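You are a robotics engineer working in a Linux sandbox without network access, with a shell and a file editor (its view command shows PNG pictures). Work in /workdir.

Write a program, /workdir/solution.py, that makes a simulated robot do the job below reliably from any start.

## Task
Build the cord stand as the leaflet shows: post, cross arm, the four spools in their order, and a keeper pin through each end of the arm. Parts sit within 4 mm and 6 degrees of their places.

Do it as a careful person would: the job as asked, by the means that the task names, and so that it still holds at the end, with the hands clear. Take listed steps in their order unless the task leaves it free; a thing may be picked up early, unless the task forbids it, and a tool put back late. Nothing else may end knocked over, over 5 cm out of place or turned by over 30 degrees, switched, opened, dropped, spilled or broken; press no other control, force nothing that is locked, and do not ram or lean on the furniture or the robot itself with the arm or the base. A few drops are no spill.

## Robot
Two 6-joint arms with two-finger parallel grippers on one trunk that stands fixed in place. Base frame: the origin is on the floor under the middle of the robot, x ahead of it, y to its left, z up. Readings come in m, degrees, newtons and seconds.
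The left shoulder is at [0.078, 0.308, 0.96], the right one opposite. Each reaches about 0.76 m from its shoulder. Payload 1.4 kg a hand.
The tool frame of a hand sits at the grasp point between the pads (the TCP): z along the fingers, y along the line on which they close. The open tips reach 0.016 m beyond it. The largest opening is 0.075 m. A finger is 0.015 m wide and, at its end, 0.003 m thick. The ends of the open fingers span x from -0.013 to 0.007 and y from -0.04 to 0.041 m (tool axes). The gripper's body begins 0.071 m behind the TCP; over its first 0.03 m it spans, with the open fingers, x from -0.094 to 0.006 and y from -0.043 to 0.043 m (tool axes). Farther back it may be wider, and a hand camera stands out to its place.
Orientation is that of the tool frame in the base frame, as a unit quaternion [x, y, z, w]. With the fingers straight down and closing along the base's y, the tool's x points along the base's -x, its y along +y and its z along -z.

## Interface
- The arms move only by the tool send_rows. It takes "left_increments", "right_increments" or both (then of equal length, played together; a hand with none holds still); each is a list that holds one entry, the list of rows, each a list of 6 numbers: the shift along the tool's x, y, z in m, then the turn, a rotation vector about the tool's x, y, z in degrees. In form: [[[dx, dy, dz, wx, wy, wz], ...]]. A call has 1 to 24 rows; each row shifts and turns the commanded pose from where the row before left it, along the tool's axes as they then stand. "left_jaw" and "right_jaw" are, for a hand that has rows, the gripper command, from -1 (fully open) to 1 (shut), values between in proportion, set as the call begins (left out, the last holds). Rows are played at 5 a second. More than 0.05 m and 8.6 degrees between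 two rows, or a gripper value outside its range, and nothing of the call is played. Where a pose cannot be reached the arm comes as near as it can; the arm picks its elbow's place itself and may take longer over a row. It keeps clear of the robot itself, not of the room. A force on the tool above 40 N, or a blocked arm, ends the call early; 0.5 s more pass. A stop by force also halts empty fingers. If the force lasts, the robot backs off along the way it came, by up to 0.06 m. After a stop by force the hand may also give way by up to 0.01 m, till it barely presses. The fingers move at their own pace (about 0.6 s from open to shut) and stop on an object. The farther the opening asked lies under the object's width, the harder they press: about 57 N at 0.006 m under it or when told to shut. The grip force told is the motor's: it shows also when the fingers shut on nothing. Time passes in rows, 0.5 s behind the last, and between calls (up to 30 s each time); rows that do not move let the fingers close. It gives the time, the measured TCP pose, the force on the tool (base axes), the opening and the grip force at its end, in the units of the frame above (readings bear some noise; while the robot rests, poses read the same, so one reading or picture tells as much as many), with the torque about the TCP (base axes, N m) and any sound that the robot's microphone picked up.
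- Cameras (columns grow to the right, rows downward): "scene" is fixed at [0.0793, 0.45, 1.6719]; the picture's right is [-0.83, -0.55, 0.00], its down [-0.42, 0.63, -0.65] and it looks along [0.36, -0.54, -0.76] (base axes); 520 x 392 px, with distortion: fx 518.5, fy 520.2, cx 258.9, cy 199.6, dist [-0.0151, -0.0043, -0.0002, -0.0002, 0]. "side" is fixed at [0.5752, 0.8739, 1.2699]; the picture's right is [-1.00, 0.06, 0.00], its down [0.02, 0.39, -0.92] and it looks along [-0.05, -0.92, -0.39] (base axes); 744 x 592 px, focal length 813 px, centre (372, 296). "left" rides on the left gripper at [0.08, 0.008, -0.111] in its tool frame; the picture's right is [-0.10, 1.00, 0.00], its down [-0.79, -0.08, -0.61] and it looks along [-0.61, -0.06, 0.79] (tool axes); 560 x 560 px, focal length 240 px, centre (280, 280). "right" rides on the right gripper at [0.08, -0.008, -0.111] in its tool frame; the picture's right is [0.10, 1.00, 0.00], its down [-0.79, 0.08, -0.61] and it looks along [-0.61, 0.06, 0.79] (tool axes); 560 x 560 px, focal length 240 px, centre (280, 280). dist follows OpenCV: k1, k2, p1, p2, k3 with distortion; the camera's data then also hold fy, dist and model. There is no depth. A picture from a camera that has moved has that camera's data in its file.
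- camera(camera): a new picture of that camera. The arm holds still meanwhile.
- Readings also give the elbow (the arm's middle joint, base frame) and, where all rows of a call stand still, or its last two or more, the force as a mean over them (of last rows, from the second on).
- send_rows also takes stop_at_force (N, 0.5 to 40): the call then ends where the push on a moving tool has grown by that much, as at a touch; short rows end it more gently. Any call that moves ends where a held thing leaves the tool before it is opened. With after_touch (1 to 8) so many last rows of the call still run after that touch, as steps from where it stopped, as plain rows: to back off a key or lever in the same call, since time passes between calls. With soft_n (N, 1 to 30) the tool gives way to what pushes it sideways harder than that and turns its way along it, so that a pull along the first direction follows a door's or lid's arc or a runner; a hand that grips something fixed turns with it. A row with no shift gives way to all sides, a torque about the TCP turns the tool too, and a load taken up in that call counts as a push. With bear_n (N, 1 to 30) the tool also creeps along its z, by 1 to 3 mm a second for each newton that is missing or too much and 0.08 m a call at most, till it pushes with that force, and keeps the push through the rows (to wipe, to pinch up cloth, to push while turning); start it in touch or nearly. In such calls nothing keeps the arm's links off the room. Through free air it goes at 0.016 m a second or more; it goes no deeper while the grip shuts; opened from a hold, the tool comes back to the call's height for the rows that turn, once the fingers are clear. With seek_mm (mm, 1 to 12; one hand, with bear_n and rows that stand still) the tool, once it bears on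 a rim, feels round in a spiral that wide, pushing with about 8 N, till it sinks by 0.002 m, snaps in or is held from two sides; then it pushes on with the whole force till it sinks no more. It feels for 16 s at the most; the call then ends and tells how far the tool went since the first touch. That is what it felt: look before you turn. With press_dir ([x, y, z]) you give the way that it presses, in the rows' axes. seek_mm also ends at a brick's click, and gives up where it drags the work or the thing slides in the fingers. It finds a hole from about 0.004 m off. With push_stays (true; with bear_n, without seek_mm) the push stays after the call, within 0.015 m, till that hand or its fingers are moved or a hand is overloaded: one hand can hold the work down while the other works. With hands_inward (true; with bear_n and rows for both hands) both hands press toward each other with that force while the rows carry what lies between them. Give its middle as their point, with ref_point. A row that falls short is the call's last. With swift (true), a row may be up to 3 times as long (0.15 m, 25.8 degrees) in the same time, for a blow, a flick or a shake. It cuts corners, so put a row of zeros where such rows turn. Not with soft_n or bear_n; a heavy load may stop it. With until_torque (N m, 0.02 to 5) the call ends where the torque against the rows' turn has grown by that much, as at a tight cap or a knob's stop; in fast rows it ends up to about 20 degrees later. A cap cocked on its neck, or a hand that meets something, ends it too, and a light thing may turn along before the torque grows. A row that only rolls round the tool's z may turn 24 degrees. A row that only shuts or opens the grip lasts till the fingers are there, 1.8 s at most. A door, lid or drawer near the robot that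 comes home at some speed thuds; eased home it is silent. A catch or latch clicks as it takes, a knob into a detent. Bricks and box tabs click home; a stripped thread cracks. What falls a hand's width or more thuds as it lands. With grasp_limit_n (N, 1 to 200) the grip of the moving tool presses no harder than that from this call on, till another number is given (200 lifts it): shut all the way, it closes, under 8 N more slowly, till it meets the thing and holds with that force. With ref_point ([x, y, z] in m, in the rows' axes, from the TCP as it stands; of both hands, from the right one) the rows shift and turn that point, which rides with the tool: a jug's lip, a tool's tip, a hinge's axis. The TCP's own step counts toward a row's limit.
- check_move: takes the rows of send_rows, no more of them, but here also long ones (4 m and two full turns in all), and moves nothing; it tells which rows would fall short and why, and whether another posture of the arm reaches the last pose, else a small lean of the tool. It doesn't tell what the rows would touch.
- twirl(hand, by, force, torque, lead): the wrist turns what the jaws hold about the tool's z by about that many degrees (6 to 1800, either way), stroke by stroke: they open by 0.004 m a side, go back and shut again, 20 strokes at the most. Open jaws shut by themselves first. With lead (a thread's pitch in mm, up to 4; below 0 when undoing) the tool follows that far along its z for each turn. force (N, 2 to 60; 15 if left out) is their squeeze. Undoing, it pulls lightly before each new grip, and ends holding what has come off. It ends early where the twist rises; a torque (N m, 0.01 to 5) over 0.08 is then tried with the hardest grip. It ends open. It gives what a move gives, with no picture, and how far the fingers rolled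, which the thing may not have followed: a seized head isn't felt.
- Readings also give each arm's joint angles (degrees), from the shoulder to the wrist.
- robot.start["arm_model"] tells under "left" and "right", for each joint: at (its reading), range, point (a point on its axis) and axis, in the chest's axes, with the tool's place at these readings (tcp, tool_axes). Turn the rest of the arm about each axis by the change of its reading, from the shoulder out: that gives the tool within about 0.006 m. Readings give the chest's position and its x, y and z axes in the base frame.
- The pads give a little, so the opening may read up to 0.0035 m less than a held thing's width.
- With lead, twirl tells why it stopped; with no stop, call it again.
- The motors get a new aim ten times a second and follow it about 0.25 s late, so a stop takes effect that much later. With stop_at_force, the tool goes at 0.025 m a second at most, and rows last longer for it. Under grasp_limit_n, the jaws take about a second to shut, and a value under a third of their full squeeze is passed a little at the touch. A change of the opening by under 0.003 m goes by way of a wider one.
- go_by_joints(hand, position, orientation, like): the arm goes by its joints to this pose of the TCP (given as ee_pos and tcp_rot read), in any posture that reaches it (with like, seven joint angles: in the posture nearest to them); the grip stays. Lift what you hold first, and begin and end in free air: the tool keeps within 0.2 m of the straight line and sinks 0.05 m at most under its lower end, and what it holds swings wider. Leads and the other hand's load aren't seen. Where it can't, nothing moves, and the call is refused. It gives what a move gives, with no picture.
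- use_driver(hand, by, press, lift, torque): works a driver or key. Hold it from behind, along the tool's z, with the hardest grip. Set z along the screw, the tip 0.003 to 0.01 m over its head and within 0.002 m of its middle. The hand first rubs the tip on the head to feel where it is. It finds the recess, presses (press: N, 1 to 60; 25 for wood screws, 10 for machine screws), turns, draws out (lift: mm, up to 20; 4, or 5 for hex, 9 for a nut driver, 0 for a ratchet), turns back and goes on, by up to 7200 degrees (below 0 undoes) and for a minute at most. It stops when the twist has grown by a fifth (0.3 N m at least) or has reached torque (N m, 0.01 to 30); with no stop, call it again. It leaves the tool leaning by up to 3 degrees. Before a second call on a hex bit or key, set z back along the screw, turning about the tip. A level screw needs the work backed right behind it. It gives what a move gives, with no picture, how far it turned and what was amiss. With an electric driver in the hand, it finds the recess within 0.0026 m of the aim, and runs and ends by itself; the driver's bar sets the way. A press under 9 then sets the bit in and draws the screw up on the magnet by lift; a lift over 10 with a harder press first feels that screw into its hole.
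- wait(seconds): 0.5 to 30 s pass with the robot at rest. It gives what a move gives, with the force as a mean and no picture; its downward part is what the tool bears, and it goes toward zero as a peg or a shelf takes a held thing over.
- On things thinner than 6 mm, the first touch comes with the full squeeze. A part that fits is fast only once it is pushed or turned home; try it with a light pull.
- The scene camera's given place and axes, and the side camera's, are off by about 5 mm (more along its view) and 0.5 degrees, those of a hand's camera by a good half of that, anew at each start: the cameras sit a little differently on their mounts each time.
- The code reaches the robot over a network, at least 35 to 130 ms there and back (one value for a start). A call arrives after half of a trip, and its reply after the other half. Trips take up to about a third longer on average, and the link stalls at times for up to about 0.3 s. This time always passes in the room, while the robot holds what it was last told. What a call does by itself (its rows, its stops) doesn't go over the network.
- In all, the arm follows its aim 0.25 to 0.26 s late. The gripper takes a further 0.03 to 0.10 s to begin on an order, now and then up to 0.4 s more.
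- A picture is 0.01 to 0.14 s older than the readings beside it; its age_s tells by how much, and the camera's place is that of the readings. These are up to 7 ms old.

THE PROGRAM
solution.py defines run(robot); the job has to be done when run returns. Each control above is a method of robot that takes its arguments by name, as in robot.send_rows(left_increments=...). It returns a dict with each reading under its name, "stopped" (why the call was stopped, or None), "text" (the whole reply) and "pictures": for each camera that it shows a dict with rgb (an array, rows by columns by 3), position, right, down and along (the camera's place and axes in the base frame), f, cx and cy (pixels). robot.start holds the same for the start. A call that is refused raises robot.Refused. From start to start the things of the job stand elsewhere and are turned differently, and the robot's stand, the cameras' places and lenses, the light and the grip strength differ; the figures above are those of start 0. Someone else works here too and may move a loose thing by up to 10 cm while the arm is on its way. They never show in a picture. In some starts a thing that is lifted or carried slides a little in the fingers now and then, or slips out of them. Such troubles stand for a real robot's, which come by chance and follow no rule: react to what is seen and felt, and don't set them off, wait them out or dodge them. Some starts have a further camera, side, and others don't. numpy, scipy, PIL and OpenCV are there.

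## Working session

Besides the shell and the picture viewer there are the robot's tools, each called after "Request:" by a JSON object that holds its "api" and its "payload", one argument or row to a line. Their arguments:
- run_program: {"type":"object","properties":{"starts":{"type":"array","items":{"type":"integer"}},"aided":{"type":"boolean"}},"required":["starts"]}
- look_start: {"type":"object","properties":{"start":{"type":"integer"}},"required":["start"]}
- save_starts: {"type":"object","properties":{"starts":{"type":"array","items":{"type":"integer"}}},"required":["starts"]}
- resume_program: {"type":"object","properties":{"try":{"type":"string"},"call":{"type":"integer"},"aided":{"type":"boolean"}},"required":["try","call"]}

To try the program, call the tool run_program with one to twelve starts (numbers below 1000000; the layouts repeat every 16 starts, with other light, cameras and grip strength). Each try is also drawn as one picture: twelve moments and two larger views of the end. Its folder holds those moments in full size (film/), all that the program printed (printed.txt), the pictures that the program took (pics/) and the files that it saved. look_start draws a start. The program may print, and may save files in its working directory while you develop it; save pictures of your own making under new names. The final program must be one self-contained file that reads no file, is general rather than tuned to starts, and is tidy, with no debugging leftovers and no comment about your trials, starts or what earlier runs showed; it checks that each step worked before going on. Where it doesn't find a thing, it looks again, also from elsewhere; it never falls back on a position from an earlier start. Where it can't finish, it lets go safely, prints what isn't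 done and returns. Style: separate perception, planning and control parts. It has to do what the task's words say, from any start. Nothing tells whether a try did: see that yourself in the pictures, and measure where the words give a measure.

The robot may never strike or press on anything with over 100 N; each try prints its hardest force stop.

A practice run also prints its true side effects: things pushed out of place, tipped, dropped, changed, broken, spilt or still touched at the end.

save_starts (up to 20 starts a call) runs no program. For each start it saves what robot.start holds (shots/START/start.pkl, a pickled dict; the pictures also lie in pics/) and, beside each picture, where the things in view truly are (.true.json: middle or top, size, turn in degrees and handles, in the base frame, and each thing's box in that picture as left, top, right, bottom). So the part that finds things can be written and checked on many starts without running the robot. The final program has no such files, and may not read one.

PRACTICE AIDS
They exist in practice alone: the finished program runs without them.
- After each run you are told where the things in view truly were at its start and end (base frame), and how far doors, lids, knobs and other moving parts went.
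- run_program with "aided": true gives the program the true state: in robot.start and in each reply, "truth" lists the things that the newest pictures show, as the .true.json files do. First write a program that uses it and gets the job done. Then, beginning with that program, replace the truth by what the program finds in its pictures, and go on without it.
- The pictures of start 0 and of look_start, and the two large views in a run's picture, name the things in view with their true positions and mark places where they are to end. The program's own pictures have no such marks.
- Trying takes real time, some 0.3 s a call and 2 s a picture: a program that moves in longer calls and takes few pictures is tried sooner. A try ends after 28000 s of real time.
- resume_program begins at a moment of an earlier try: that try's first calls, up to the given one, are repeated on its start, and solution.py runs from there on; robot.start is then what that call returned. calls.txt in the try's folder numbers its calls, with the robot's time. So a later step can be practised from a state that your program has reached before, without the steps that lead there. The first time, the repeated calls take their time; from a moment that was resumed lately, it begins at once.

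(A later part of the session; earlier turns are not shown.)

View /workdir/v/a.png

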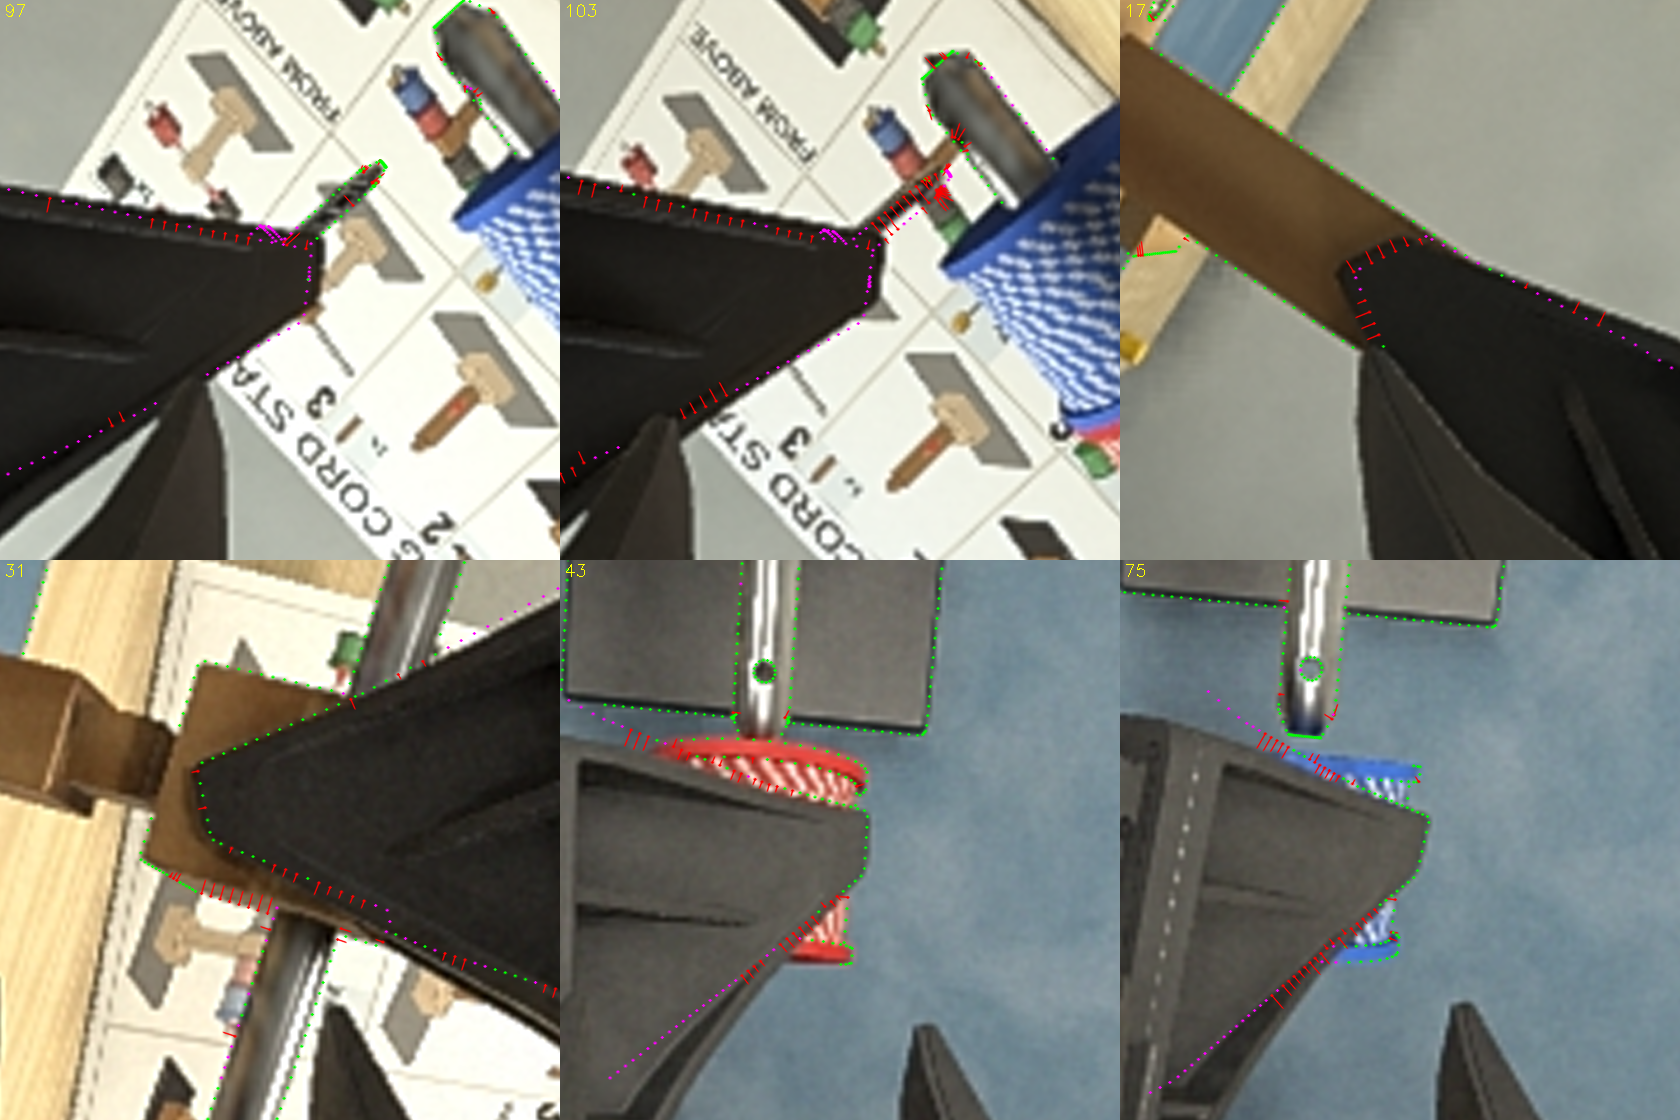

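```bash
cd /workdir; ls; wc -l src/*.py dev/*.py; cat src/a_math.py src/b_shapes.py
```

```text
dev
pics
runs
shots
solution.py
src
start0
v
   215 src/a_math.py
   272 src/b_shapes.py
    43 src/c_colour.py
   255 src/d_fit.py
   245 src/e_world.py
   359 src/f_eyes.py
   461 src/g_plan.py
   104 src/h_arm.py
   353 src/i_job.py
    14 dev/an1.py
    20 dev/an10.py
    22 dev/an11.py
    23 dev/an12.py
    27 dev/an13.py
    10 dev/an14.py
    14 dev/an15.py
    21 dev/an2.py
    15 dev/an3.py
    32 dev/an4.py
    17 dev/an5.py
    27 dev/an6.py
    30 dev/an7.py
    15 dev/an8.py
    18 dev/an9.py
    82 dev/base0.py
     6 dev/build.py
    41 dev/cal1.py
    88 dev/cal2.py
    16 dev/cal3.py
     7 dev/colour0.py
    10 dev/crop.py
    15 dev/draw.py
    43 dev/fing.py
   573 dev/lib.py
    53 dev/models_cal.py
    14 dev/mont.py
    32 dev/ov.py
    88 dev/p0_math.py
   100 dev/p1_kin.py
    99 dev/p2_shapes.py
   226 dev/p4_fit.py
    45 dev/snap.py
  2307 dev/sol.py
    13 dev/t_col.py
    12 dev/t_col2.py
    34 dev/t_label.py
    28 dev/t_plan.py
    28 dev/t_start.py
    83 dev/tail.py
    37 dev/x_fric.py
    14 dev/x_noise.py
    60 dev/x_rig.py
  6766 total
"""Builds the cord stand: post, cross arm, four spools and two keeper pins.

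The file has four parts. Geometry holds the arms' kinematics and the parts' shapes. Perception
fits those shapes to pictures and learns from each picture where the hand truly is. Planning
chooses grasps, resting places and paths. Control drives the soft joints and runs the steps.
"""

import contextlib
import copy
import itertools

import cv2
import numpy as np
from scipy.linalg import block_diag
from scipy.spatial import ConvexHull
from scipy.spatial.transform import Rotation

MM = 1e-3
DEG = np.pi / 180
EX, EY, EZ = np.eye(3)
ORIGIN = np.zeros(3)
POSE_UNITS = np.repeat([MM, DEG], 3)
SIDES = {"left": 1, "right": -1}


class Trouble(Exception):
    """A step did not work; it may be tried again after a new look."""


class Blocked(Trouble):
    """An arm met something and was stopped."""


# ============================================================================
# GEOMETRY
# ============================================================================
# Poses are 4 x 4 matrices. Most helpers also take stacks of them.

def unit(v):
    v = np.asarray(v, float)
    return v / (np.linalg.norm(v, axis=-1, keepdims=True) + 1e-12)


def norm(v):
    return np.linalg.norm(v, axis=-1)


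def rot(vector):
    """Rotation matrix of a rotation vector."""
    return Rotation.from_rotvec(vector).as_matrix()


def spin(axis, angle):
    """Rotation matrix about the coordinate axis 0, 1 or 2."""
    angle = np.asarray(angle, float)
    i, j = (axis + 1) % 3, (axis + 2) % 3
    R = np.zeros(angle.shape + (3, 3))
    R[..., axis, axis] = 1
    R[..., i, i] = R[..., j, j] = np.cos(angle)
    R[..., j, i] = np.sin(angle)
    R[..., i, j] = -R[..., j, i]
    return R


def pose(R=np.eye(3), p=ORIGIN):
    R, p = np.asarray(R, float), np.asarray(p, float)
    T = np.zeros(np.broadcast_shapes(R.shape[:-2], p.shape[:-1]) + (4, 4))
    T[..., :3, :3], T[..., :3, 3], T[..., 3, 3] = R, p, 1
    return T


def shift(x=0.0, y=0.0, z=0.0):
    return pose(p=(x, y, z))


def turn(axis, degrees):
    return pose(spin(axis, np.asarray(degrees) * DEG))


def inv(T):
    R = np.swapaxes(T[..., :3, :3], -1, -2)
    return pose(R, -(R @ T[..., :3, 3:])[..., 0])


def apply(T, points):
    """One point or a list of points, carried by a pose."""
    points = np.asarray(points, float)
    if points.ndim == 1:
        return T[..., :3, :3] @ points + T[..., :3, 3]
    return points @ np.swapaxes(T[..., :3, :3], -1, -2) + T[..., None, :3, 3]


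def moved(T, offset):
    """The pose T carried along an offset that is given in the outer frame."""
    return pose(T[..., :3, :3], T[..., :3, 3] + offset)


def nudge(T, x):
    """The pose T shifted by x[:3] and turned by x[3:], both in its own axes."""
    return T @ pose(rot(x[..., 3:]), x[..., :3])


def gap(A, B):
    """The x with nudge(A, x) == B."""
    D = inv(A) @ B
    return np.concatenate([D[..., :3, 3], Rotation.from_matrix(D[..., :3, :3]).as_rotvec()], -1)


def line(A, B, step=8 * MM):
    """Poses from A to B, both included, at most a step or three degrees apart."""
    x = gap(A, B)
    count = int(max(norm(x[:3]) / step, norm(x[3:]) / (3 * DEG))) + 2
    return nudge(A, np.linspace(0, 1, count)[:, None] * x)


def spread(*sigmas):
    """Covariance of a pose from three sigmas in mm and three in degrees, in its own axes."""
    return np.diag((np.array(sigmas, float) * POSE_UNITS) ** 2)


def adjoint(T):
    """Takes a small motion of the frame T, given in its own axes, into the outer frame's."""
    R = T[:3, :3]
    return np.block([[R, np.cross(T[:3, 3], R.T).T], [np.zeros((3, 3)), R]])


# ----------------------------------------------------------------------------
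# Arm kinematics
# ----------------------------------------------------------------------------

REAL_JOINTS = [0, 1, 3, 4, 5, 6]


class Chain:
    """One arm: a swivel, three parallel pitch joints, a wrist yaw and a roll."""

    def __init__(self, start, side):
        model = start["arm_model"][side]
        chest = np.array(start["chest position"], float)
        at = np.array(model["at"])[REAL_JOINTS] * DEG
        point = np.array(model["point"])[REAL_JOINTS] + chest
        axis = np.array(model["axis"])[REAL_JOINTS]
        self.limits = np.array(model["range"])[REAL_JOINTS] * DEG
        self.base = np.r_[point[0, :2], point[1, 2]]
        self.sign = np.ones(6)
        self.sign[0] = np.sign(axis[0, 2])
        plane = spin(2, self.sign[0] * at[0])
        local = (point - self.base) @ plane
        self.shoulder = local[1, 0]
        self.upper = norm(local[2] - local[1])
        fore = local[3] - local[2]
        self.fore = norm(fore)
        self.elbow_offset = np.arctan2(fore[0], fore[2]) - at[1] - at[2]
        link = plane @ spin(1, at[1:4].sum())
        self.wrist = (point[4] - point[3]) @ link[:, 2]
        self.sign[4] = np.sign(axis[4] @ link[:, 0])
        tool = np.array(model["tool_axes"]).T
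        self.sign[5] = np.sign(axis[5] @ tool[:, 2])
        self.tcp = (np.array(model["tcp"]) + chest - point[3] - self.wrist * link[:, 2]) @ tool

    def frames(self, q):
        """Poses of the upper arm, the forearm, the wrist link and the tool; z runs along each."""
        swivel = spin(2, self.sign[0] * q[..., 0])
        upper = pose(swivel @ spin(1, q[..., 1]), self.base + self.shoulder * swivel[..., 0])
        fore = upper @ pose(spin(1, q[..., 2] + self.elbow_offset), self.upper * EZ)
        wrist = fore @ pose(spin(1, q[..., 3] - self.elbow_offset), self.fore * EZ)
        hand = spin(0, self.sign[4] * (q[..., 4] - np.pi / 2)) @ spin(2, self.sign[5] * q[..., 5])
        return upper, fore, wrist, wrist @ pose(hand, self.wrist * EZ + hand @ self.tcp)

    def fk(self, q):
        return self.frames(q)[3]

    def jacobian(self, q, point=ORIGIN):
        """Per joint: the shift of a point, given in the tool frame, and the tool's turn (base axes)."""
        upper, fore, wrist, tool = self.frames(q)
        centre = apply(wrist, self.wrist * EZ)
        pivots = np.array([self.base, upper[:3, 3], fore[:3, 3], wrist[:3, 3], centre, centre])
        axes = np.array([EZ, upper[:3, 1], upper[:3, 1], upper[:3, 1], wrist[:3, 0], tool[:3, 2]])
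        axes *= self.sign[:, None]
        return np.vstack([np.cross(axes, apply(tool, point) - pivots).T, axes.T])

    def ik(self, T):
        """Elbow-up joint angles for a tool pose, limits not checked; NaN beyond reach."""
        R = T[..., :3, :3]
        centre = T[..., :3, 3] - R @ self.tcp - self.base
        swivel = np.arctan2(centre[..., 1], centre[..., 0])
        R = spin(2, -swivel) @ R
        pitch = np.arctan2(R[..., 0, 2], R[..., 2, 2]) % (2 * np.pi)
        dx = norm(centre[..., :2]) - self.shoulder - self.wrist * np.sin(pitch)
        dz = centre[..., 2] - self.wrist * np.cos(pitch)
        c = (dx * dx + dz * dz - self.upper ** 2 - self.fore ** 2) / (2 * self.upper * self.fore)
        bend = np.arccos(np.where(np.abs(c) < 1, c, np.nan))
        lean = np.arctan2(dx, dz) - np.arctan2(self.fore * np.sin(bend), self.upper + self.fore * c)
        elbow = bend - self.elbow_offset
        yaw = -np.arcsin(np.clip(R[..., 1, 2], -1, 1))
        rest = spin(0, -yaw) @ spin(1, -pitch) @ R
        return np.stack([self.sign[0] * swivel, lean, elbow, pitch - lean - elbow,
                         np.pi / 2 + self.sign[4] * yaw,
                         self.sign[5] * np.arctan2(rest[..., 1, 0], rest[..., 0, 0])], -1)

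    def margin(self, q):
        """Angle left to the nearest joint limit, stretched elbow or wrist singularity."""
        left = np.minimum(q - self.limits[:, 0], self.limits[:, 1] - q).min(-1)
        left = np.minimum(left, (q[..., 2] + self.elbow_offset - 15 * DEG) / 2)
        return np.nan_to_num(np.minimum(left, 72 * DEG - np.abs(q[..., 4] - np.pi / 2)), nan=-1.0)

    def weight_torque(self, q):
        """Torque of the arm's own weight about each joint, for links of about a kilogram."""
        upper, fore, wrist, tool = self.frames(q)
        hand = self.jacobian(q, -0.6 * self.tcp)[2] * -1.0
        out = spin(2, self.sign[0] * q[0])[:, 0]
        reach = np.array([upper[:3, 3], fore[:3, 3], wrist[:3, 3]]) @ out
        hand[1] += (reach[1] - reach[0]) / 2 + (reach[1] + reach[2]) / 2 - reach[0]
        hand[2] += (reach[2] - reach[1]) / 2
        return 9.81 * hand


# ----------------------------------------------------------------------------
# Shapes: what things look like and what room they take
# ----------------------------------------------------------------------------

(ANY, TABLE, BOARD, WOOD, PLATE, STEEL, HOLE, YELLOW, HAND,
 RED, BLACK, BLUE, GREEN, RED_CORD, BLACK_CORD, BLUE_CORD, GREEN_CORD) = range(17)
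CORD = RED_CORD - RED


class Solid:
    """A convex solid, normals . x <= offsets, of one material."""

    def __init__(self, corners, stuff):
        self.hull = ConvexHull(corners)
        planes = np.unique(self.hull.equations.round(7), axis=0)
        self.normals, self.offsets = planes[:, :3], -planes[:, 3]
        self.low, self.high = corners.min(0), corners.max(0)
        self.centre = (self.low + self.high) / 2
        self.radius = norm(corners - self.centre).max()
        self.stuff = stuff

    def entry(self, origin, rays):
        """How far each unit ray from the origin runs before it enters; inf for a miss."""
        rate = rays @ self.normals.T
        rate[np.abs(rate) < 1e-9] = 1e-9
        t = (self.offsets - self.normals @ origin) / rate
        near = np.where(rate < 0, t, -np.inf).max(1)
        far = np.where(rate < 0, np.inf, t).min(1)
        return np.where((near < far) & (near > 0), near, np.inf)

    def distance(self, points):
        """A lower bound of the distance to each point, negative inside."""
        return (points @ self.normals.T - self.offsets).max(1)

    def scatter(self, area_each, random):
        """Points strewn evenly over the surface, and their normals."""
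        triangles = self.hull.points[self.hull.simplices]
        areas = np.cumsum(norm(np.cross(triangles[:, 1] - triangles[:, 0], triangles[:, 2] - triangles[:, 0]))) / 2
        face = np.searchsorted(areas, np.arange(area_each / 2, areas[-1], area_each))
        shares = random.dirichlet(np.ones(3), len(face))
        return np.einsum("ij,ijk->ik", shares, triangles[face]), self.hull.equations[face, :3]


def outline(hx, hy, r=0.0):
    """Corners of a rounded rectangle, counter-clockwise."""
    n = 12 if r >= min(hx, hy) - 1e-9 else (4 if r > 0 else 0)
    corners = np.array([(sx * (hx - r) + r * np.cos(a), sy * (hy - r) + r * np.sin(a))
                        for k, (sx, sy) in enumerate(((1, 1), (-1, 1), (-1, -1), (1, -1)))
                        for a in (k + np.linspace(0, 1, n + 1)) * np.pi / 2])
    return corners[norm(corners - np.roll(corners, 1, 0)) > 1e-9]


def at_height(ring, z):
    return np.c_[ring, np.full(len(ring), z)]


class Shape:
    """The solids of one rigid thing, with samples of its edges and its skin. Builders take mm."""

    def __init__(self, spacing):
        self.spacing = spacing
        self.solids = []
        self._edges = []

    def _edge(self, a, b, face1, face2, out, stuff, kind):
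        n = max(1, round(norm(b - a) / self.spacing))
        for t in (np.arange(n) + 0.5) / n:
            self._edges.append(np.r_[(a + t * (b - a)) * MM, unit(b - a), face1, face2, out,
                                     norm(b - a) / n * MM, stuff, kind])

    def loft(self, low, high, stuff, rims=(0, 1), sharp_top=False, edges=True):
        """The solid between two rings. A sharp top rim shows even where both its faces do."""
        every = 3 if len(low) >= 48 else 1
        self.solids.append(Solid(np.vstack([low[::every], high[::every]]) * MM, stuff))
        if not edges:
            return
        up = unit(np.cross(low[1] - low[0], low[2] - low[1]))
        sides = unit(np.cross(np.roll(low, -1, 0) - low, high - low))
        for i, side in enumerate(sides):
            j = (i + 1) % len(low)
            if 0 in rims:
                self._edge(low[i], low[j], side, -up, side - up, stuff, 0)
            if 1 in rims:
                self._edge(high[i], high[j], side, up, side + up, stuff, sharp_top)
            if not sharp_top:
                self._edge(low[i], high[i], sides[i - 1], side, sides[i - 1] + side, stuff, 0)

    def prism(self, centre, hx, hy, z0, z1, stuff, r=0.0, taper=1.0, axes=np.eye(3), **more):
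        ring = outline(hx, hy, r)
        self.loft(at_height(ring, z0) @ axes.T + centre, at_height(ring * taper, z1) @ axes.T + centre,
                  stuff, **more)

    def cylinder(self, centre, radius, z0, z1, stuff, **more):
        self.prism(centre, radius, radius, z0, z1, stuff, r=radius, **more)

    def mark(self, points, normals, stuff):
        """A closed outline on a surface, such as the mouth of a hole."""
        normals = np.broadcast_to(normals, points.shape)
        for normal, a, b in zip(normals, points, np.roll(points, -1, 0)):
            self._edge(a, b, normal, normal, unit((a + b) / 2 - points.mean(0)), stuff, 2)

    def flat_mark(self, centre, half, r, normal, stuff):
        self.mark(at_height(outline(half, half, r)[::2 if r else 1], 0) + centre, normal, stuff)

    def done(self, grain=None):
        """Finish the shape; with a grain (mm), also sample its skin that finely."""
        s = np.array(self._edges).reshape(-1, 18)
        self.points, self.tangents, self.face1, self.face2, self.out = (s[:, i:i + 3] for i in range(0, 15, 3))
        self.lengths, self.stuff = s[:, 15], s[:, 16].astype(int)
        self.sharp, self.marked = s[:, 17] > 0, s[:, 17] > 1
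        self.corners = np.vstack([solid.hull.points for solid in self.solids])
        self.low, self.high = self.corners.min(0), self.corners.max(0)
        self.centre = (self.low + self.high) / 2
        self.radius = norm(self.corners - self.centre).max()
        if grain:
            self._sample_skin(grain * MM)
        return self

    def _sample_skin(self, grain):
        random, area_each, rows = np.random.default_rng(0), grain ** 2 / 16, []
        for solid in self.solids:
            points, normals = solid.scatter(area_each, random)
            bare = self.distance(points + 0.2 * MM * normals) > 0
            rows.append(np.c_[points, normals, np.full(len(points), solid.stuff)][bare])
        rows = np.vstack(rows)
        cells = np.c_[np.floor(rows[:, :3] / grain), np.round(rows[:, 3:])]
        _, first, cell, count = np.unique(cells, axis=0, return_index=True, return_inverse=True, return_counts=True)
        mean = np.stack([np.bincount(cell.ravel(), column) for column in rows.T], 1) / count[:, None]
        self.skin, self.skin_normals = mean[:, :3], unit(mean[:, 3:6])
        self.skin_stuff, self.skin_area = rows[first, 6].astype(int), count * area_each
        extra = np.vstack([self.points, self.skin])
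        thinned = np.unique(np.floor(extra / grain), axis=0, return_index=True)[1]
        self.probes = np.vstack([np.unique(self.corners.round(6), axis=0), extra[thinned]])

    def distance(self, points, limit=0.05, floor_ease=1.0):
        """A lower bound of each point's distance, up to a limit. Floors count so many times as far."""
        least = np.full(len(points), limit)
        near = np.flatnonzero(((points > self.low - limit) & (points < self.high + limit)).all(1))
        points = points[near]
        for solid in self.solids if len(near) else ():
            boxed = norm(np.maximum(np.maximum(solid.low - points, points - solid.high), 0))
            some = np.flatnonzero(boxed < least[near])
            if len(some):
                exact = solid.distance(points[some])
                exact = np.where(boxed[some] > 0, np.maximum(exact, boxed[some]), exact)
                exact *= floor_ease if solid.stuff in (TABLE, BOARD, PLATE) else 1
                least[near[some]] = np.minimum(least[near[some]], exact)
        return least


ALONG_X = np.column_stack([EY, EZ, EX])
AGAINST_X = np.column_stack([EZ, EY, -EX])
AGAINST_Z = np.diag([1.0, -1.0, -1.0])

# Measures of the kit in mm. The board's frame lies on its top, the foot's under its plate.
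BOARD_HALF, BOARD_THICK = (120, 340), 9
FOOT_ON_BOARD, HOLDER_ON_BOARD = (-40, 0, 0), (-75, -150, 0)
PLATE_TOP, FOOT_TOP = 8, 36
POST_HALF, POST_SHOULDER, POST_TOP = 11, 104, 124
HUB_HALF, HUB_TOP, ROD_HEIGHT, ROD_RADIUS, ROD_END, PIN_HOLE = 17, 38, 27.5, 6, 124, 111
SPOOL_HALF, FLANGE_RADIUS, CORD_RADIUS = 20, 24, 22
HEAD_HALF, HEAD_RADIUS, PIN_TIP = 7.5, 6.4, 30.5


def table_shape():
    shape = Shape(10)
    shape.prism(np.array([150, 0, 0]), 500, 900, -40, -BOARD_THICK, TABLE, edges=False)
    return shape.done()


def board_shape():
    """The work board with its cradle strips, its pin block and the post's holder."""
    shape = Shape(4)
    shape.prism(ORIGIN, *BOARD_HALF, -BOARD_THICK, 0, BOARD, rims=(1,), sharp_top=True)
    for x, y, side in itertools.product((-60.1, 50.2), (190.3, 275.3), (-14.55, 14.55)):
        shape.prism(np.array([x + side, y, 0]), 2.85, 21.9, 0, 3, WOOD)
    shape.prism(np.array([-75.1, -252.7, 0]), 13, 44.5, 0, 24, WOOD)
    for y in (-225.2, -280.2):
        shape.flat_mark([-75.1, y, 24], 2.9, 2.9, EZ, HOLE)
    shape.prism(np.array(HOLDER_ON_BOARD), 22, 22, 0, 16, WOOD, r=3)
    return shape.done()


def foot_shape():
    shape = Shape(3)
    shape.prism(ORIGIN, 59.7, 84.6, 0, PLATE_TOP - 0.4, PLATE)
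    shape.prism(ORIGIN, 30, 30, PLATE_TOP - 0.4, FOOT_TOP + 0.3, WOOD, r=3.7)
    shape.flat_mark([0, 0, FOOT_TOP + 0.3], 11.15, 0, EZ, HOLE)
    for x, y in itertools.product((-21.05, 21.05), repeat=2):
        shape.flat_mark([x, y, FOOT_TOP], 3.9, 3.9, EZ, STEEL)
    return shape.done(10)


def post_shape():
    """The frame lies in the middle of the lower end."""
    shape = Shape(2)
    shape.prism(ORIGIN, POST_HALF, POST_HALF, 0, POST_SHOULDER + 0.3, WOOD, r=1.2)
    shape.prism(ORIGIN, 7, 7, POST_SHOULDER + 0.3, POST_TOP - 3, WOOD)
    shape.prism(ORIGIN, 7, 7, POST_TOP - 3, POST_TOP, WOOD, taper=0.76)
    return shape.done(7)


def arm_shape():
    """The frame lies in the mouth of the hub's socket, with x along the rod."""
    shape = Shape(2)
    shape.prism(ORIGIN, HUB_HALF - 0.2, HUB_HALF - 0.3, 0, HUB_TOP + 0.5, WOOD)
    shape.flat_mark(ORIGIN, 7.3, 0, -EZ, HOLE)
    centre = ROD_HEIGHT * EZ
    around = np.arange(16) * np.pi / 8
    x, y = 2.25 * np.cos(around), 2.25 * np.sin(around)
    z = np.sqrt(ROD_RADIUS ** 2 - y * y)
    for end, axes in ((1, ALONG_X), (-1, AGAINST_X)):
        shape.cylinder(centre, ROD_RADIUS, 0, ROD_END - 4.8, STEEL, axes=axes)
        shape.cylinder(centre, ROD_RADIUS, ROD_END - 4.8, ROD_END, STEEL, axes=axes, taper=0.59)
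        for up in (1, -1):
            shape.mark(np.c_[x + end * PIN_HOLE, y, up * z] + centre, unit(np.c_[0 * x, y, up * z]), HOLE)
    return shape.done(7)


def spool_shape(colour):
    """The frame lies in the middle, with z along the bore."""
    shape = Shape(2.5)
    shape.cylinder(ORIGIN, CORD_RADIUS, 3 - SPOOL_HALF, SPOOL_HALF - 3, colour + CORD)
    for end, axes in ((1, np.eye(3)), (-1, AGAINST_Z)):
        shape.cylinder(ORIGIN, FLANGE_RADIUS, SPOOL_HALF - 3, SPOOL_HALF, colour, axes=axes)
        shape.flat_mark([0, 0, end * SPOOL_HALF], 7.1, 7.1, end * EZ, HOLE)
    return shape.done(8)


def pin_shape():
    """The frame lies in the middle of the head, and the shaft runs along -z."""
    shape = Shape(1.5)
    shape.cylinder(ORIGIN, HEAD_RADIUS, 1 - HEAD_HALF, HEAD_HALF - 1, YELLOW)
    for axes in (np.eye(3), AGAINST_Z):
        shape.cylinder(ORIGIN, HEAD_RADIUS, HEAD_HALF - 1, HEAD_HALF, YELLOW, axes=axes, taper=0.84)
    shape.cylinder(ORIGIN, 1.85, HEAD_HALF, PIN_TIP - 3.8, STEEL, axes=AGAINST_Z)
    shape.cylinder(ORIGIN, 1.85, PIN_TIP - 3.8, PIN_TIP, STEEL, axes=AGAINST_Z, taper=0.42)
    return shape.done(3.5)


# Cross-sections of a finger in the tool frame: z, back x, front x, thickness.
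FINGER = ((-70, -62, 16.7, 15.7), (-53.5, -49.9, 9.5, 20.7), (-13.1, -26.3, 7.1, 6.7), (14.6, -6.3, 6.0, 2.6))


def finger_shape(side, sections=FINGER):
    """The frame is the tool's, shifted along y into the pad's face."""
    shape = Shape(2)
    rings = [np.array([(front, thick * (side > 0), z), (back, thick * (side > 0), z),
                       (back, -thick * (side < 0), z), (front, -thick * (side < 0), z)])
             for z, back, front, thick in sections]
    for k in range(len(rings) - 1):
        shape.loft(rings[k], rings[k + 1], HAND, rims=(1,) * (k == len(rings) - 2))
    return shape.done(7)


def block_shape(*boxes):
    """A piece of the robot, made of boxes (x from, to, half y, z from, to)."""
    shape = Shape(10)
    for x0, x1, hy, z0, z1 in boxes:
        shape.prism((x0 + x1) / 2 * EX, (x1 - x0) / 2, hy, z0, z1, HAND, edges=False)
    return shape.done(22)


FINGER_SHAPES = {side: finger_shape(side) for side in (1, -1)}
PALM = block_shape((-94, 16, 48, -101, -67), (-78, -10, 34, -200, -101))
CAMERA = block_shape((-10, 70, 8, -135, -112), (66, 96, 20, -128, -98))
LINKS = (block_shape((-40, 40, 45, -40, 300)), block_shape((-50, 50, 40, -30, 285)),
         block_shape((-70, 40, 40, -30, 105)))
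MOUNTS = {"left": pose(rot(np.array([-28.42, -31.32, 91.75]) * DEG), (0.080, 0.008, -0.1117)),
          "right": pose(rot(np.array([-30.6, -27.7, 81.1]) * DEG), (0.080, -0.008, -0.1117))}
```

```bash
cd /workdir; cat src/c_colour.py src/d_fit.py
```

```text
# ============================================================================
# PERCEPTION
# ============================================================================
# A pixel's tone is its log brightness, its log red over green and its log blue over green.
# Per material: the usual tone, its spread, and the correlation of the last two.

TONES = {
    TABLE: ((5.17, 0.07, -0.24), (0.24, 0.025, 0.035), -0.3),
    BOARD: ((4.84, -0.22, 0.13), (0.24, 0.035, 0.035), -0.5),
    WOOD: ((4.83, 0.19, -0.37), (0.38, 0.056, 0.077), -0.8),
    PLATE: ((4.45, -0.04, 0.00), (0.25, 0.027, 0.030), -0.2),
    STEEL: ((4.95, -0.03, -0.04), (0.35, 0.036, 0.053), -0.7),
    HOLE: ((3.30, 0.10, -0.10), (0.45, 0.300, 0.300), 0.0),
    YELLOW: ((4.87, 0.14, -1.02), (0.30, 0.050, 0.210), -0.6),
    HAND: ((4.10, -0.04, -0.03), (0.50, 0.030, 0.040), -0.3),
    RED: ((4.11, 1.08, -0.12), (0.30, 0.120, 0.060), -0.3),
    BLACK: ((3.80, -0.01, -0.03), (0.31, 0.042, 0.058), -0.6),
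    BLUE: ((4.28, -0.48, 0.61), (0.32, 0.085, 0.080), -0.7),
    GREEN: ((4.12, -0.76, -0.64), (0.30, 0.110, 0.090), 0.4),
    RED_CORD: ((5.00, 0.45, -0.07), (0.30, 0.110, 0.032), -0.4),
    BLACK_CORD: ((4.78, -0.02, -0.04), (0.38, 0.025, 0.033), -0.3),
    BLUE_CORD: ((5.06, -0.22, 0.29), (0.30, 0.050, 0.055), -0.6),
    GREEN_CORD: ((5.00, -0.36, -0.30), (0.28, 0.070, 0.060), 0.7),
}


def usual_tone(stuff):
    return np.array(TONES[stuff][0], np.float32)


def colour_odds(tones, stuff, shaded=False):
    """Log odds that pixels show this material and not just anything; in shade, colours may be darker."""
    if stuff == ANY:
        return np.zeros(tones.shape[:-1], np.float32)
    _, sigmas, rho = TONES[stuff]
    light, red, blue = np.moveaxis((tones - usual_tone(stuff)) / np.float32(sigmas), -1, 0)
    if shaded and norm(usual_tone(stuff)[1:]) > 0.2:
        light = np.maximum(light, 0.45 * light)
    off = light ** 2 + red ** 2 + (blue - rho * red) ** 2 / (1 - rho ** 2)
    peak = float(0.05 / np.prod(sigmas) / np.sqrt(1 - rho ** 2))
    return np.log(peak * (1 + off / 4) ** -3.5 + 0.03)


# ----------------------------------------------------------------------------
# Fitting shapes to pictures
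# ----------------------------------------------------------------------------

class Node:
    """A rigid frame placed relative to a parent, with the covariance of that placement."""

    def __init__(self, T, parent=None, shape=None, cov=None):
        self.T, self.parent, self.shape, self.cov = T, parent, shape, cov

    def world(self):
        return self.T if self.parent is None else self.parent.world() @ self.T

    def chain(self):
        return [self] + ([] if self.parent is None else self.parent.chain())

    def hang_on(self, parent):
        """Change the parent and stay in place."""
        T = self.world()
        self.parent, self.T = parent, T if parent is None else inv(parent.world()) @ T


def cast(things, origin, rays):
    """Distance, material and index of the thing that each unit ray meets first."""
    depth = np.full(len(rays), np.inf)
    stuff = np.full(len(rays), ANY)
    owner = np.full(len(rays), -1)
    for index, thing in enumerate(things):
        T = thing.world()
        eye = apply(inv(T), origin)
        to = apply(T, thing.shape.centre) - origin
        near = np.flatnonzero(to @ to - (rays @ to) ** 2 < thing.shape.radius ** 2)
        local = rays[near] @ T[:3, :3]
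        for solid in thing.shape.solids if len(near) else ():
            to = solid.centre - eye
            some = np.flatnonzero(to @ to - (local @ to) ** 2 < solid.radius ** 2)
            if len(some):
                t = solid.entry(eye, local[some])
                nearer = t < depth[near[some]]
                hit = near[some[nearer]]
                depth[hit], stuff[hit], owner[hit] = t[nearer], solid.stuff, index
    return depth, stuff, owner


def sample(image, pixels):
    """Bilinear samples of an image at a 2-d array of pixels."""
    pixels = pixels.astype(np.float32)
    return cv2.remap(image, pixels[..., 0], pixels[..., 1], cv2.INTER_LINEAR, borderMode=cv2.BORDER_REPLICATE)


class View:
    """A picture, the node that carries its camera, and the robot's pieces as they then stood."""

    COARSE = 3

    def __init__(self, picture, eye, robot):
        self.eye, self.robot = eye, robot
        self.f = picture["f"]
        self.centre = np.array([picture["cx"], picture["cy"]]) - 0.5
        rgb = picture["rgb"].astype(np.float32)
        if "dist" in picture:
            lens = np.array([[self.f, 0, self.centre[0]], [0, picture["fy"], self.centre[1]], [0, 0, 1]])
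            square = lens.copy()
            square[1, 1] = self.f
            maps = cv2.initUndistortRectifyMap(lens, np.array(picture["dist"], float), None, square,
                                               rgb.shape[1::-1], cv2.CV_32FC1)
            rgb = cv2.remap(rgb, *maps, cv2.INTER_LINEAR, borderMode=cv2.BORDER_REPLICATE)
        self.rgb = rgb
        self.size = np.array(rgb.shape[1::-1])
        log = np.log(cv2.GaussianBlur(rgb, (0, 0), 0.6) + 10)
        self.tones = np.dstack([log.mean(2), log[..., 0] - log[..., 1], log[..., 2] - log[..., 1]])

    def project(self, points):
        """Pixels and depths of world points."""
        T = self.eye.world()
        local = (points - T[:3, 3]) @ T[:3, :3]
        return self.centre + self.f * local[..., :2] / np.maximum(local[..., 2:], 1e-3), local[..., 2]

    def rays(self, pixels):
        """The camera's place and the unit rays through pixels, in the world."""
        T = self.eye.world()
        flat = (pixels - self.centre) / self.f
        return T[:3, 3], unit(np.concatenate([flat, np.ones_like(flat[..., :1])], -1) @ T[:3, :3].T)

    def inside(self, pixels, border=3):
        return ((pixels >= border) & (pixels <= self.size - 1 - border)).all(-1)

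    def expect(self, things):
        """Per pixel: how far off the nearest of these things and of the robot is, and its material."""
        step = self.COARSE
        grid = np.dstack(np.meshgrid(*[np.arange(step // 2, n + step, step) for n in self.size]))
        depth, stuff, _ = cast(things + self.robot, *self.rays(grid.reshape(-1, 2)))
        return [a.reshape(grid.shape[:2]).repeat(step, 0).repeat(step, 1)[:self.size[1], :self.size[0]]
                for a in (depth, stuff)]

    def balance(self, stuff):
        """Take the light's colour and strength out, by where the table and the board are expected."""
        casts, counts = [], []
        for known in (TABLE, BOARD):
            tones = self.tones[::4, ::4][stuff[::4, ::4] == known]
            own, other = (norm((tones - usual_tone(k))[:, 1:]) for k in (known, TABLE + BOARD - known))
            tones = tones[(own < other) & (own < 0.33)]
            if len(tones) > 30:
                casts.append(np.median(tones, 0) - usual_tone(known))
                counts.append(min(len(tones), 600))
        if casts:
            self.tones -= np.average(casts, 0, counts).astype(np.float32)


class Edges:
    """The edge samples of one thing that a view should show, and where it does show them."""

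    def __init__(self, view, thing, scene):
        self.view, self.thing = view, thing
        shape, T = thing.shape, thing.world()
        origin = view.eye.world()[:3, 3]
        sight = unit(apply(inv(T), origin) - shape.points)
        facing1, facing2 = (sight * shape.face1).sum(1), (sight * shape.face2).sum(1)
        keep = ((facing1 > 0) != (facing2 > 0)) | (shape.sharp & (facing1 > 0) & (facing2 > 0))
        keep &= ~shape.marked | (facing1 > 0.25)
        index = np.flatnonzero(keep)
        pixels, depth = view.project(apply(T, shape.points[index]))
        seen = view.inside(pixels) & (depth > 0.03)
        index, pixels = index[seen], pixels[seen]
        points = shape.points[index]
        along = view.project(apply(T, points + 1e-4 * shape.tangents[index]))[0] - pixels
        outward = view.project(apply(T, points + 1e-4 * shape.out[index]))[0] - pixels
        span = norm(along) * shape.lengths[index] / 1e-4
        normals = unit(along[:, ::-1] * [1, -1])
        normals *= np.where((normals * outward).sum(1) < 0, -1, 1)[:, None]
        rays = view.rays(np.vstack([pixels, pixels - 1.2 * normals, pixels + 2.5 * normals]))[1]
        reach, stuff, owner = (a.reshape(3, -1) for a in cast(scene + view.robot, origin, rays))
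        distance = norm(apply(T, points) - origin)
        own, marked = shape.stuff[index], shape.marked[index]
        good = (reach[0] > distance - 1.5 * MM) & (marked | (stuff[2] != own))
        good &= marked | (reach[2] > distance - 4 * MM) & (reach[1] > distance - 20 * MM)
        good &= ~marked | (owner[2] == owner[0]) | (reach[2] > distance)
        self.index, self.points, self.normals = index[good], points[good], normals[good]
        self.inner, self.outer = own[good], stuff[2][good]
        self.weights = np.minimum(span[good], 8) / 8
        self.found = pixels[good]
        self.trust = np.zeros(len(self.index))

    def residuals(self):
        pixels = self.view.project(apply(self.thing.world(), self.points))[0]
        return ((self.found - pixels) * self.normals).sum(1)

    def jacobian(self, free):
        """Motion of the samples across their edges, in pixels per nudge of each free node."""
        eye = self.view.eye.world()
        points = apply(self.thing.world(), self.points)
        local = apply(inv(eye), points)
        z = local[:, 2:]
        pull = np.c_[self.normals, -(self.normals * local[:, :2]).sum(1, keepdims=True) / z]
        pull = (self.view.f / z * pull) @ eye[:3, :3].T
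        J = np.zeros((len(points), 6 * len(free)))
        for i, node in enumerate(free):
            sign = (node in self.thing.chain()) - (node in self.view.eye.chain())
            if sign:
                T = node.world()
                J[:, 6 * i:6 * i + 3] = sign * pull @ T[:3, :3]
                J[:, 6 * i + 3:6 * i + 6] = sign * np.cross(points - T[:3, 3], pull) @ T[:3, :3]
        return J

    def search(self, sigmas):
        """Look across each edge, about as far as its place is uncertain, for the colour step."""
        if not len(self.points):
            return
        view, rows = self.view, np.arange(len(self.points))
        pixels = view.project(apply(self.thing.world(), self.points))[0]
        reach = int(np.clip(2.5 * np.percentile(sigmas, 90), 3, 24)) + 3
        steps = np.arange(-2 * reach, 2 * reach + 1) / 2
        lines = pixels[:, None] + steps[:, None] * self.normals[:, None]
        side = self.normals[:, None, ::-1] * [1, -1]
        colour = (sample(view.rgb, lines - side) + sample(view.rgb, lines) + sample(view.rgb, lines + side)) / 3
        slope = np.zeros(colour.shape[:2])
        slope[:, 2:-2] = norm(colour[:, 4:] - colour[:, :-4] + colour[:, 3:-1] - colour[:, 1:-3])
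        contrast = slope / (colour.mean(2) + 40)
        tones, match = sample(view.tones, lines), np.zeros_like(slope)
        for stuff in np.union1d(self.inner, self.outer):
            sign = (self.inner == stuff).astype(int) - (self.outer == stuff)
            some = np.flatnonzero(sign)
            match[some] += sign[some, None] * colour_odds(tones[some], stuff, shaded=True)
        hole = self.inner == HOLE
        match[hole] = 8 * (tones[hole, :, :1].mean(1) - tones[hole, :, 0])
        match = np.tanh(match / 3)
        step = np.zeros_like(slope)
        step[:, 5:-5] = (match[:, :-10] + match[:, 2:-8] - match[:, 8:-2] - match[:, 10:]) / 4
        peak = np.zeros(slope.shape, bool)
        peak[:, 5:-5] = (slope[:, 5:-5] >= slope[:, 4:-6]) & (slope[:, 5:-5] > slope[:, 6:-4])
        plain = ((self.inner == STEEL) | (self.outer == STEEL))[:, None]
        merit = np.clip(np.where(plain, 0.4 + 0.6 * step, 0.05 + step), 0, 1) * np.clip(contrast / 0.3, 0, 1)
        score = peak * merit * np.exp(-0.5 * (steps / (1.0 + 1.5 * sigmas[:, None])) ** 2)
        best = np.clip(score.argmax(1), 1, len(steps) - 2)
        before, at, after = slope[rows, best - 1], slope[rows, best], slope[rows, best + 1]
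        offset = steps[best] + np.clip(0.25 * (after - before) / (2 * at - before - after + 1e-6), -0.25, 0.25)
        self.found = pixels + offset[:, None] * self.normals
        self.trust = np.where(score[rows, best] > 0.01, merit[rows, best], 0) * view.inside(self.found, 1)


def support(sets, *things):
    """Share of the things' expected outline that was found in its place, and its length in pixels."""
    sets = [edges for edges in sets if edges.thing in things]
    total = sum(edges.weights.sum() for edges in sets)
    agree = sum(edges.weights @ ((np.abs(edges.residuals()) < 1.0) & (edges.trust > 0.2)) for edges in sets)
    return (agree / total if total else 0.0), 8 * total


EDGE_NOISE = 0.6


def fit(views, things, scene, free, rounds=5, head_start=None):
    """Move the free nodes until the things' outlines meet the views; the nodes' covariances are priors.

    head_start is a better guess for the first node, with its covariance. Returns the edges as
    last matched, and the covariance of each free node after the fit.
    """
    means = [node.T.copy() for node in free]
    prior = block_diag(*[np.linalg.inv(node.cov) for node in free])
    doubt = block_diag(*[node.cov for node in free])
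    if head_start is not None:
        free[0].T = head_start[0]
        doubt[:6, :6] = np.linalg.inv(prior[:6, :6] + np.linalg.inv(head_start[1]))
    sets, information = [], prior
    for _ in range(rounds):
        sets = [Edges(view, thing, scene) for view in views for thing in things]
        J = np.vstack([edges.jacobian(free) for edges in sets])
        sigmas = np.sqrt(((J @ doubt) * J).sum(1))
        for edges, part in zip(sets, np.split(sigmas, np.cumsum([len(e.points) for e in sets])[:-1])):
            edges.search(part)
        weights = np.concatenate([edges.weights * edges.trust for edges in sets]) / EDGE_NOISE ** 2
        for scale in (1.0, 0.5, 0.25, 0.12):
            residuals = np.concatenate([edges.residuals() for edges in sets])
            w = weights / (1 + (residuals / (0.5 + scale * sigmas)) ** 2) ** 2
            information = prior + J.T @ (J * w[:, None])
            back = np.concatenate([gap(node.T, mean) for node, mean in zip(free, means)])
            x = np.linalg.solve(information, J.T @ (w * residuals) + prior @ back)
            for node, part in zip(free, x.reshape(-1, 6)):
                node.T = nudge(node.T, part)
        doubt = 0.2 * doubt + np.linalg.inv(information)
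    after = np.linalg.inv(information)
    return sets, [after[6 * i:6 * i + 6, 6 * i:6 * i + 6] for i in range(len(free))]


def climb(score, mean, cov, rounds=6, count=200):
    """Random search that narrows down on the best-scoring vector; returns it and its score."""
    random, best = np.random.default_rng(1), mean
    for _ in range(rounds):
        trials = np.vstack([best, random.multivariate_normal(mean, cov, count, method="eigh")])
        scores = score(trials)
        elite = trials[np.argsort(-scores)[:count // 10]]
        best, mean, cov = elite[0], elite.mean(0), 0.15 * cov + np.cov(elite.T)
    return best, scores.max()
```

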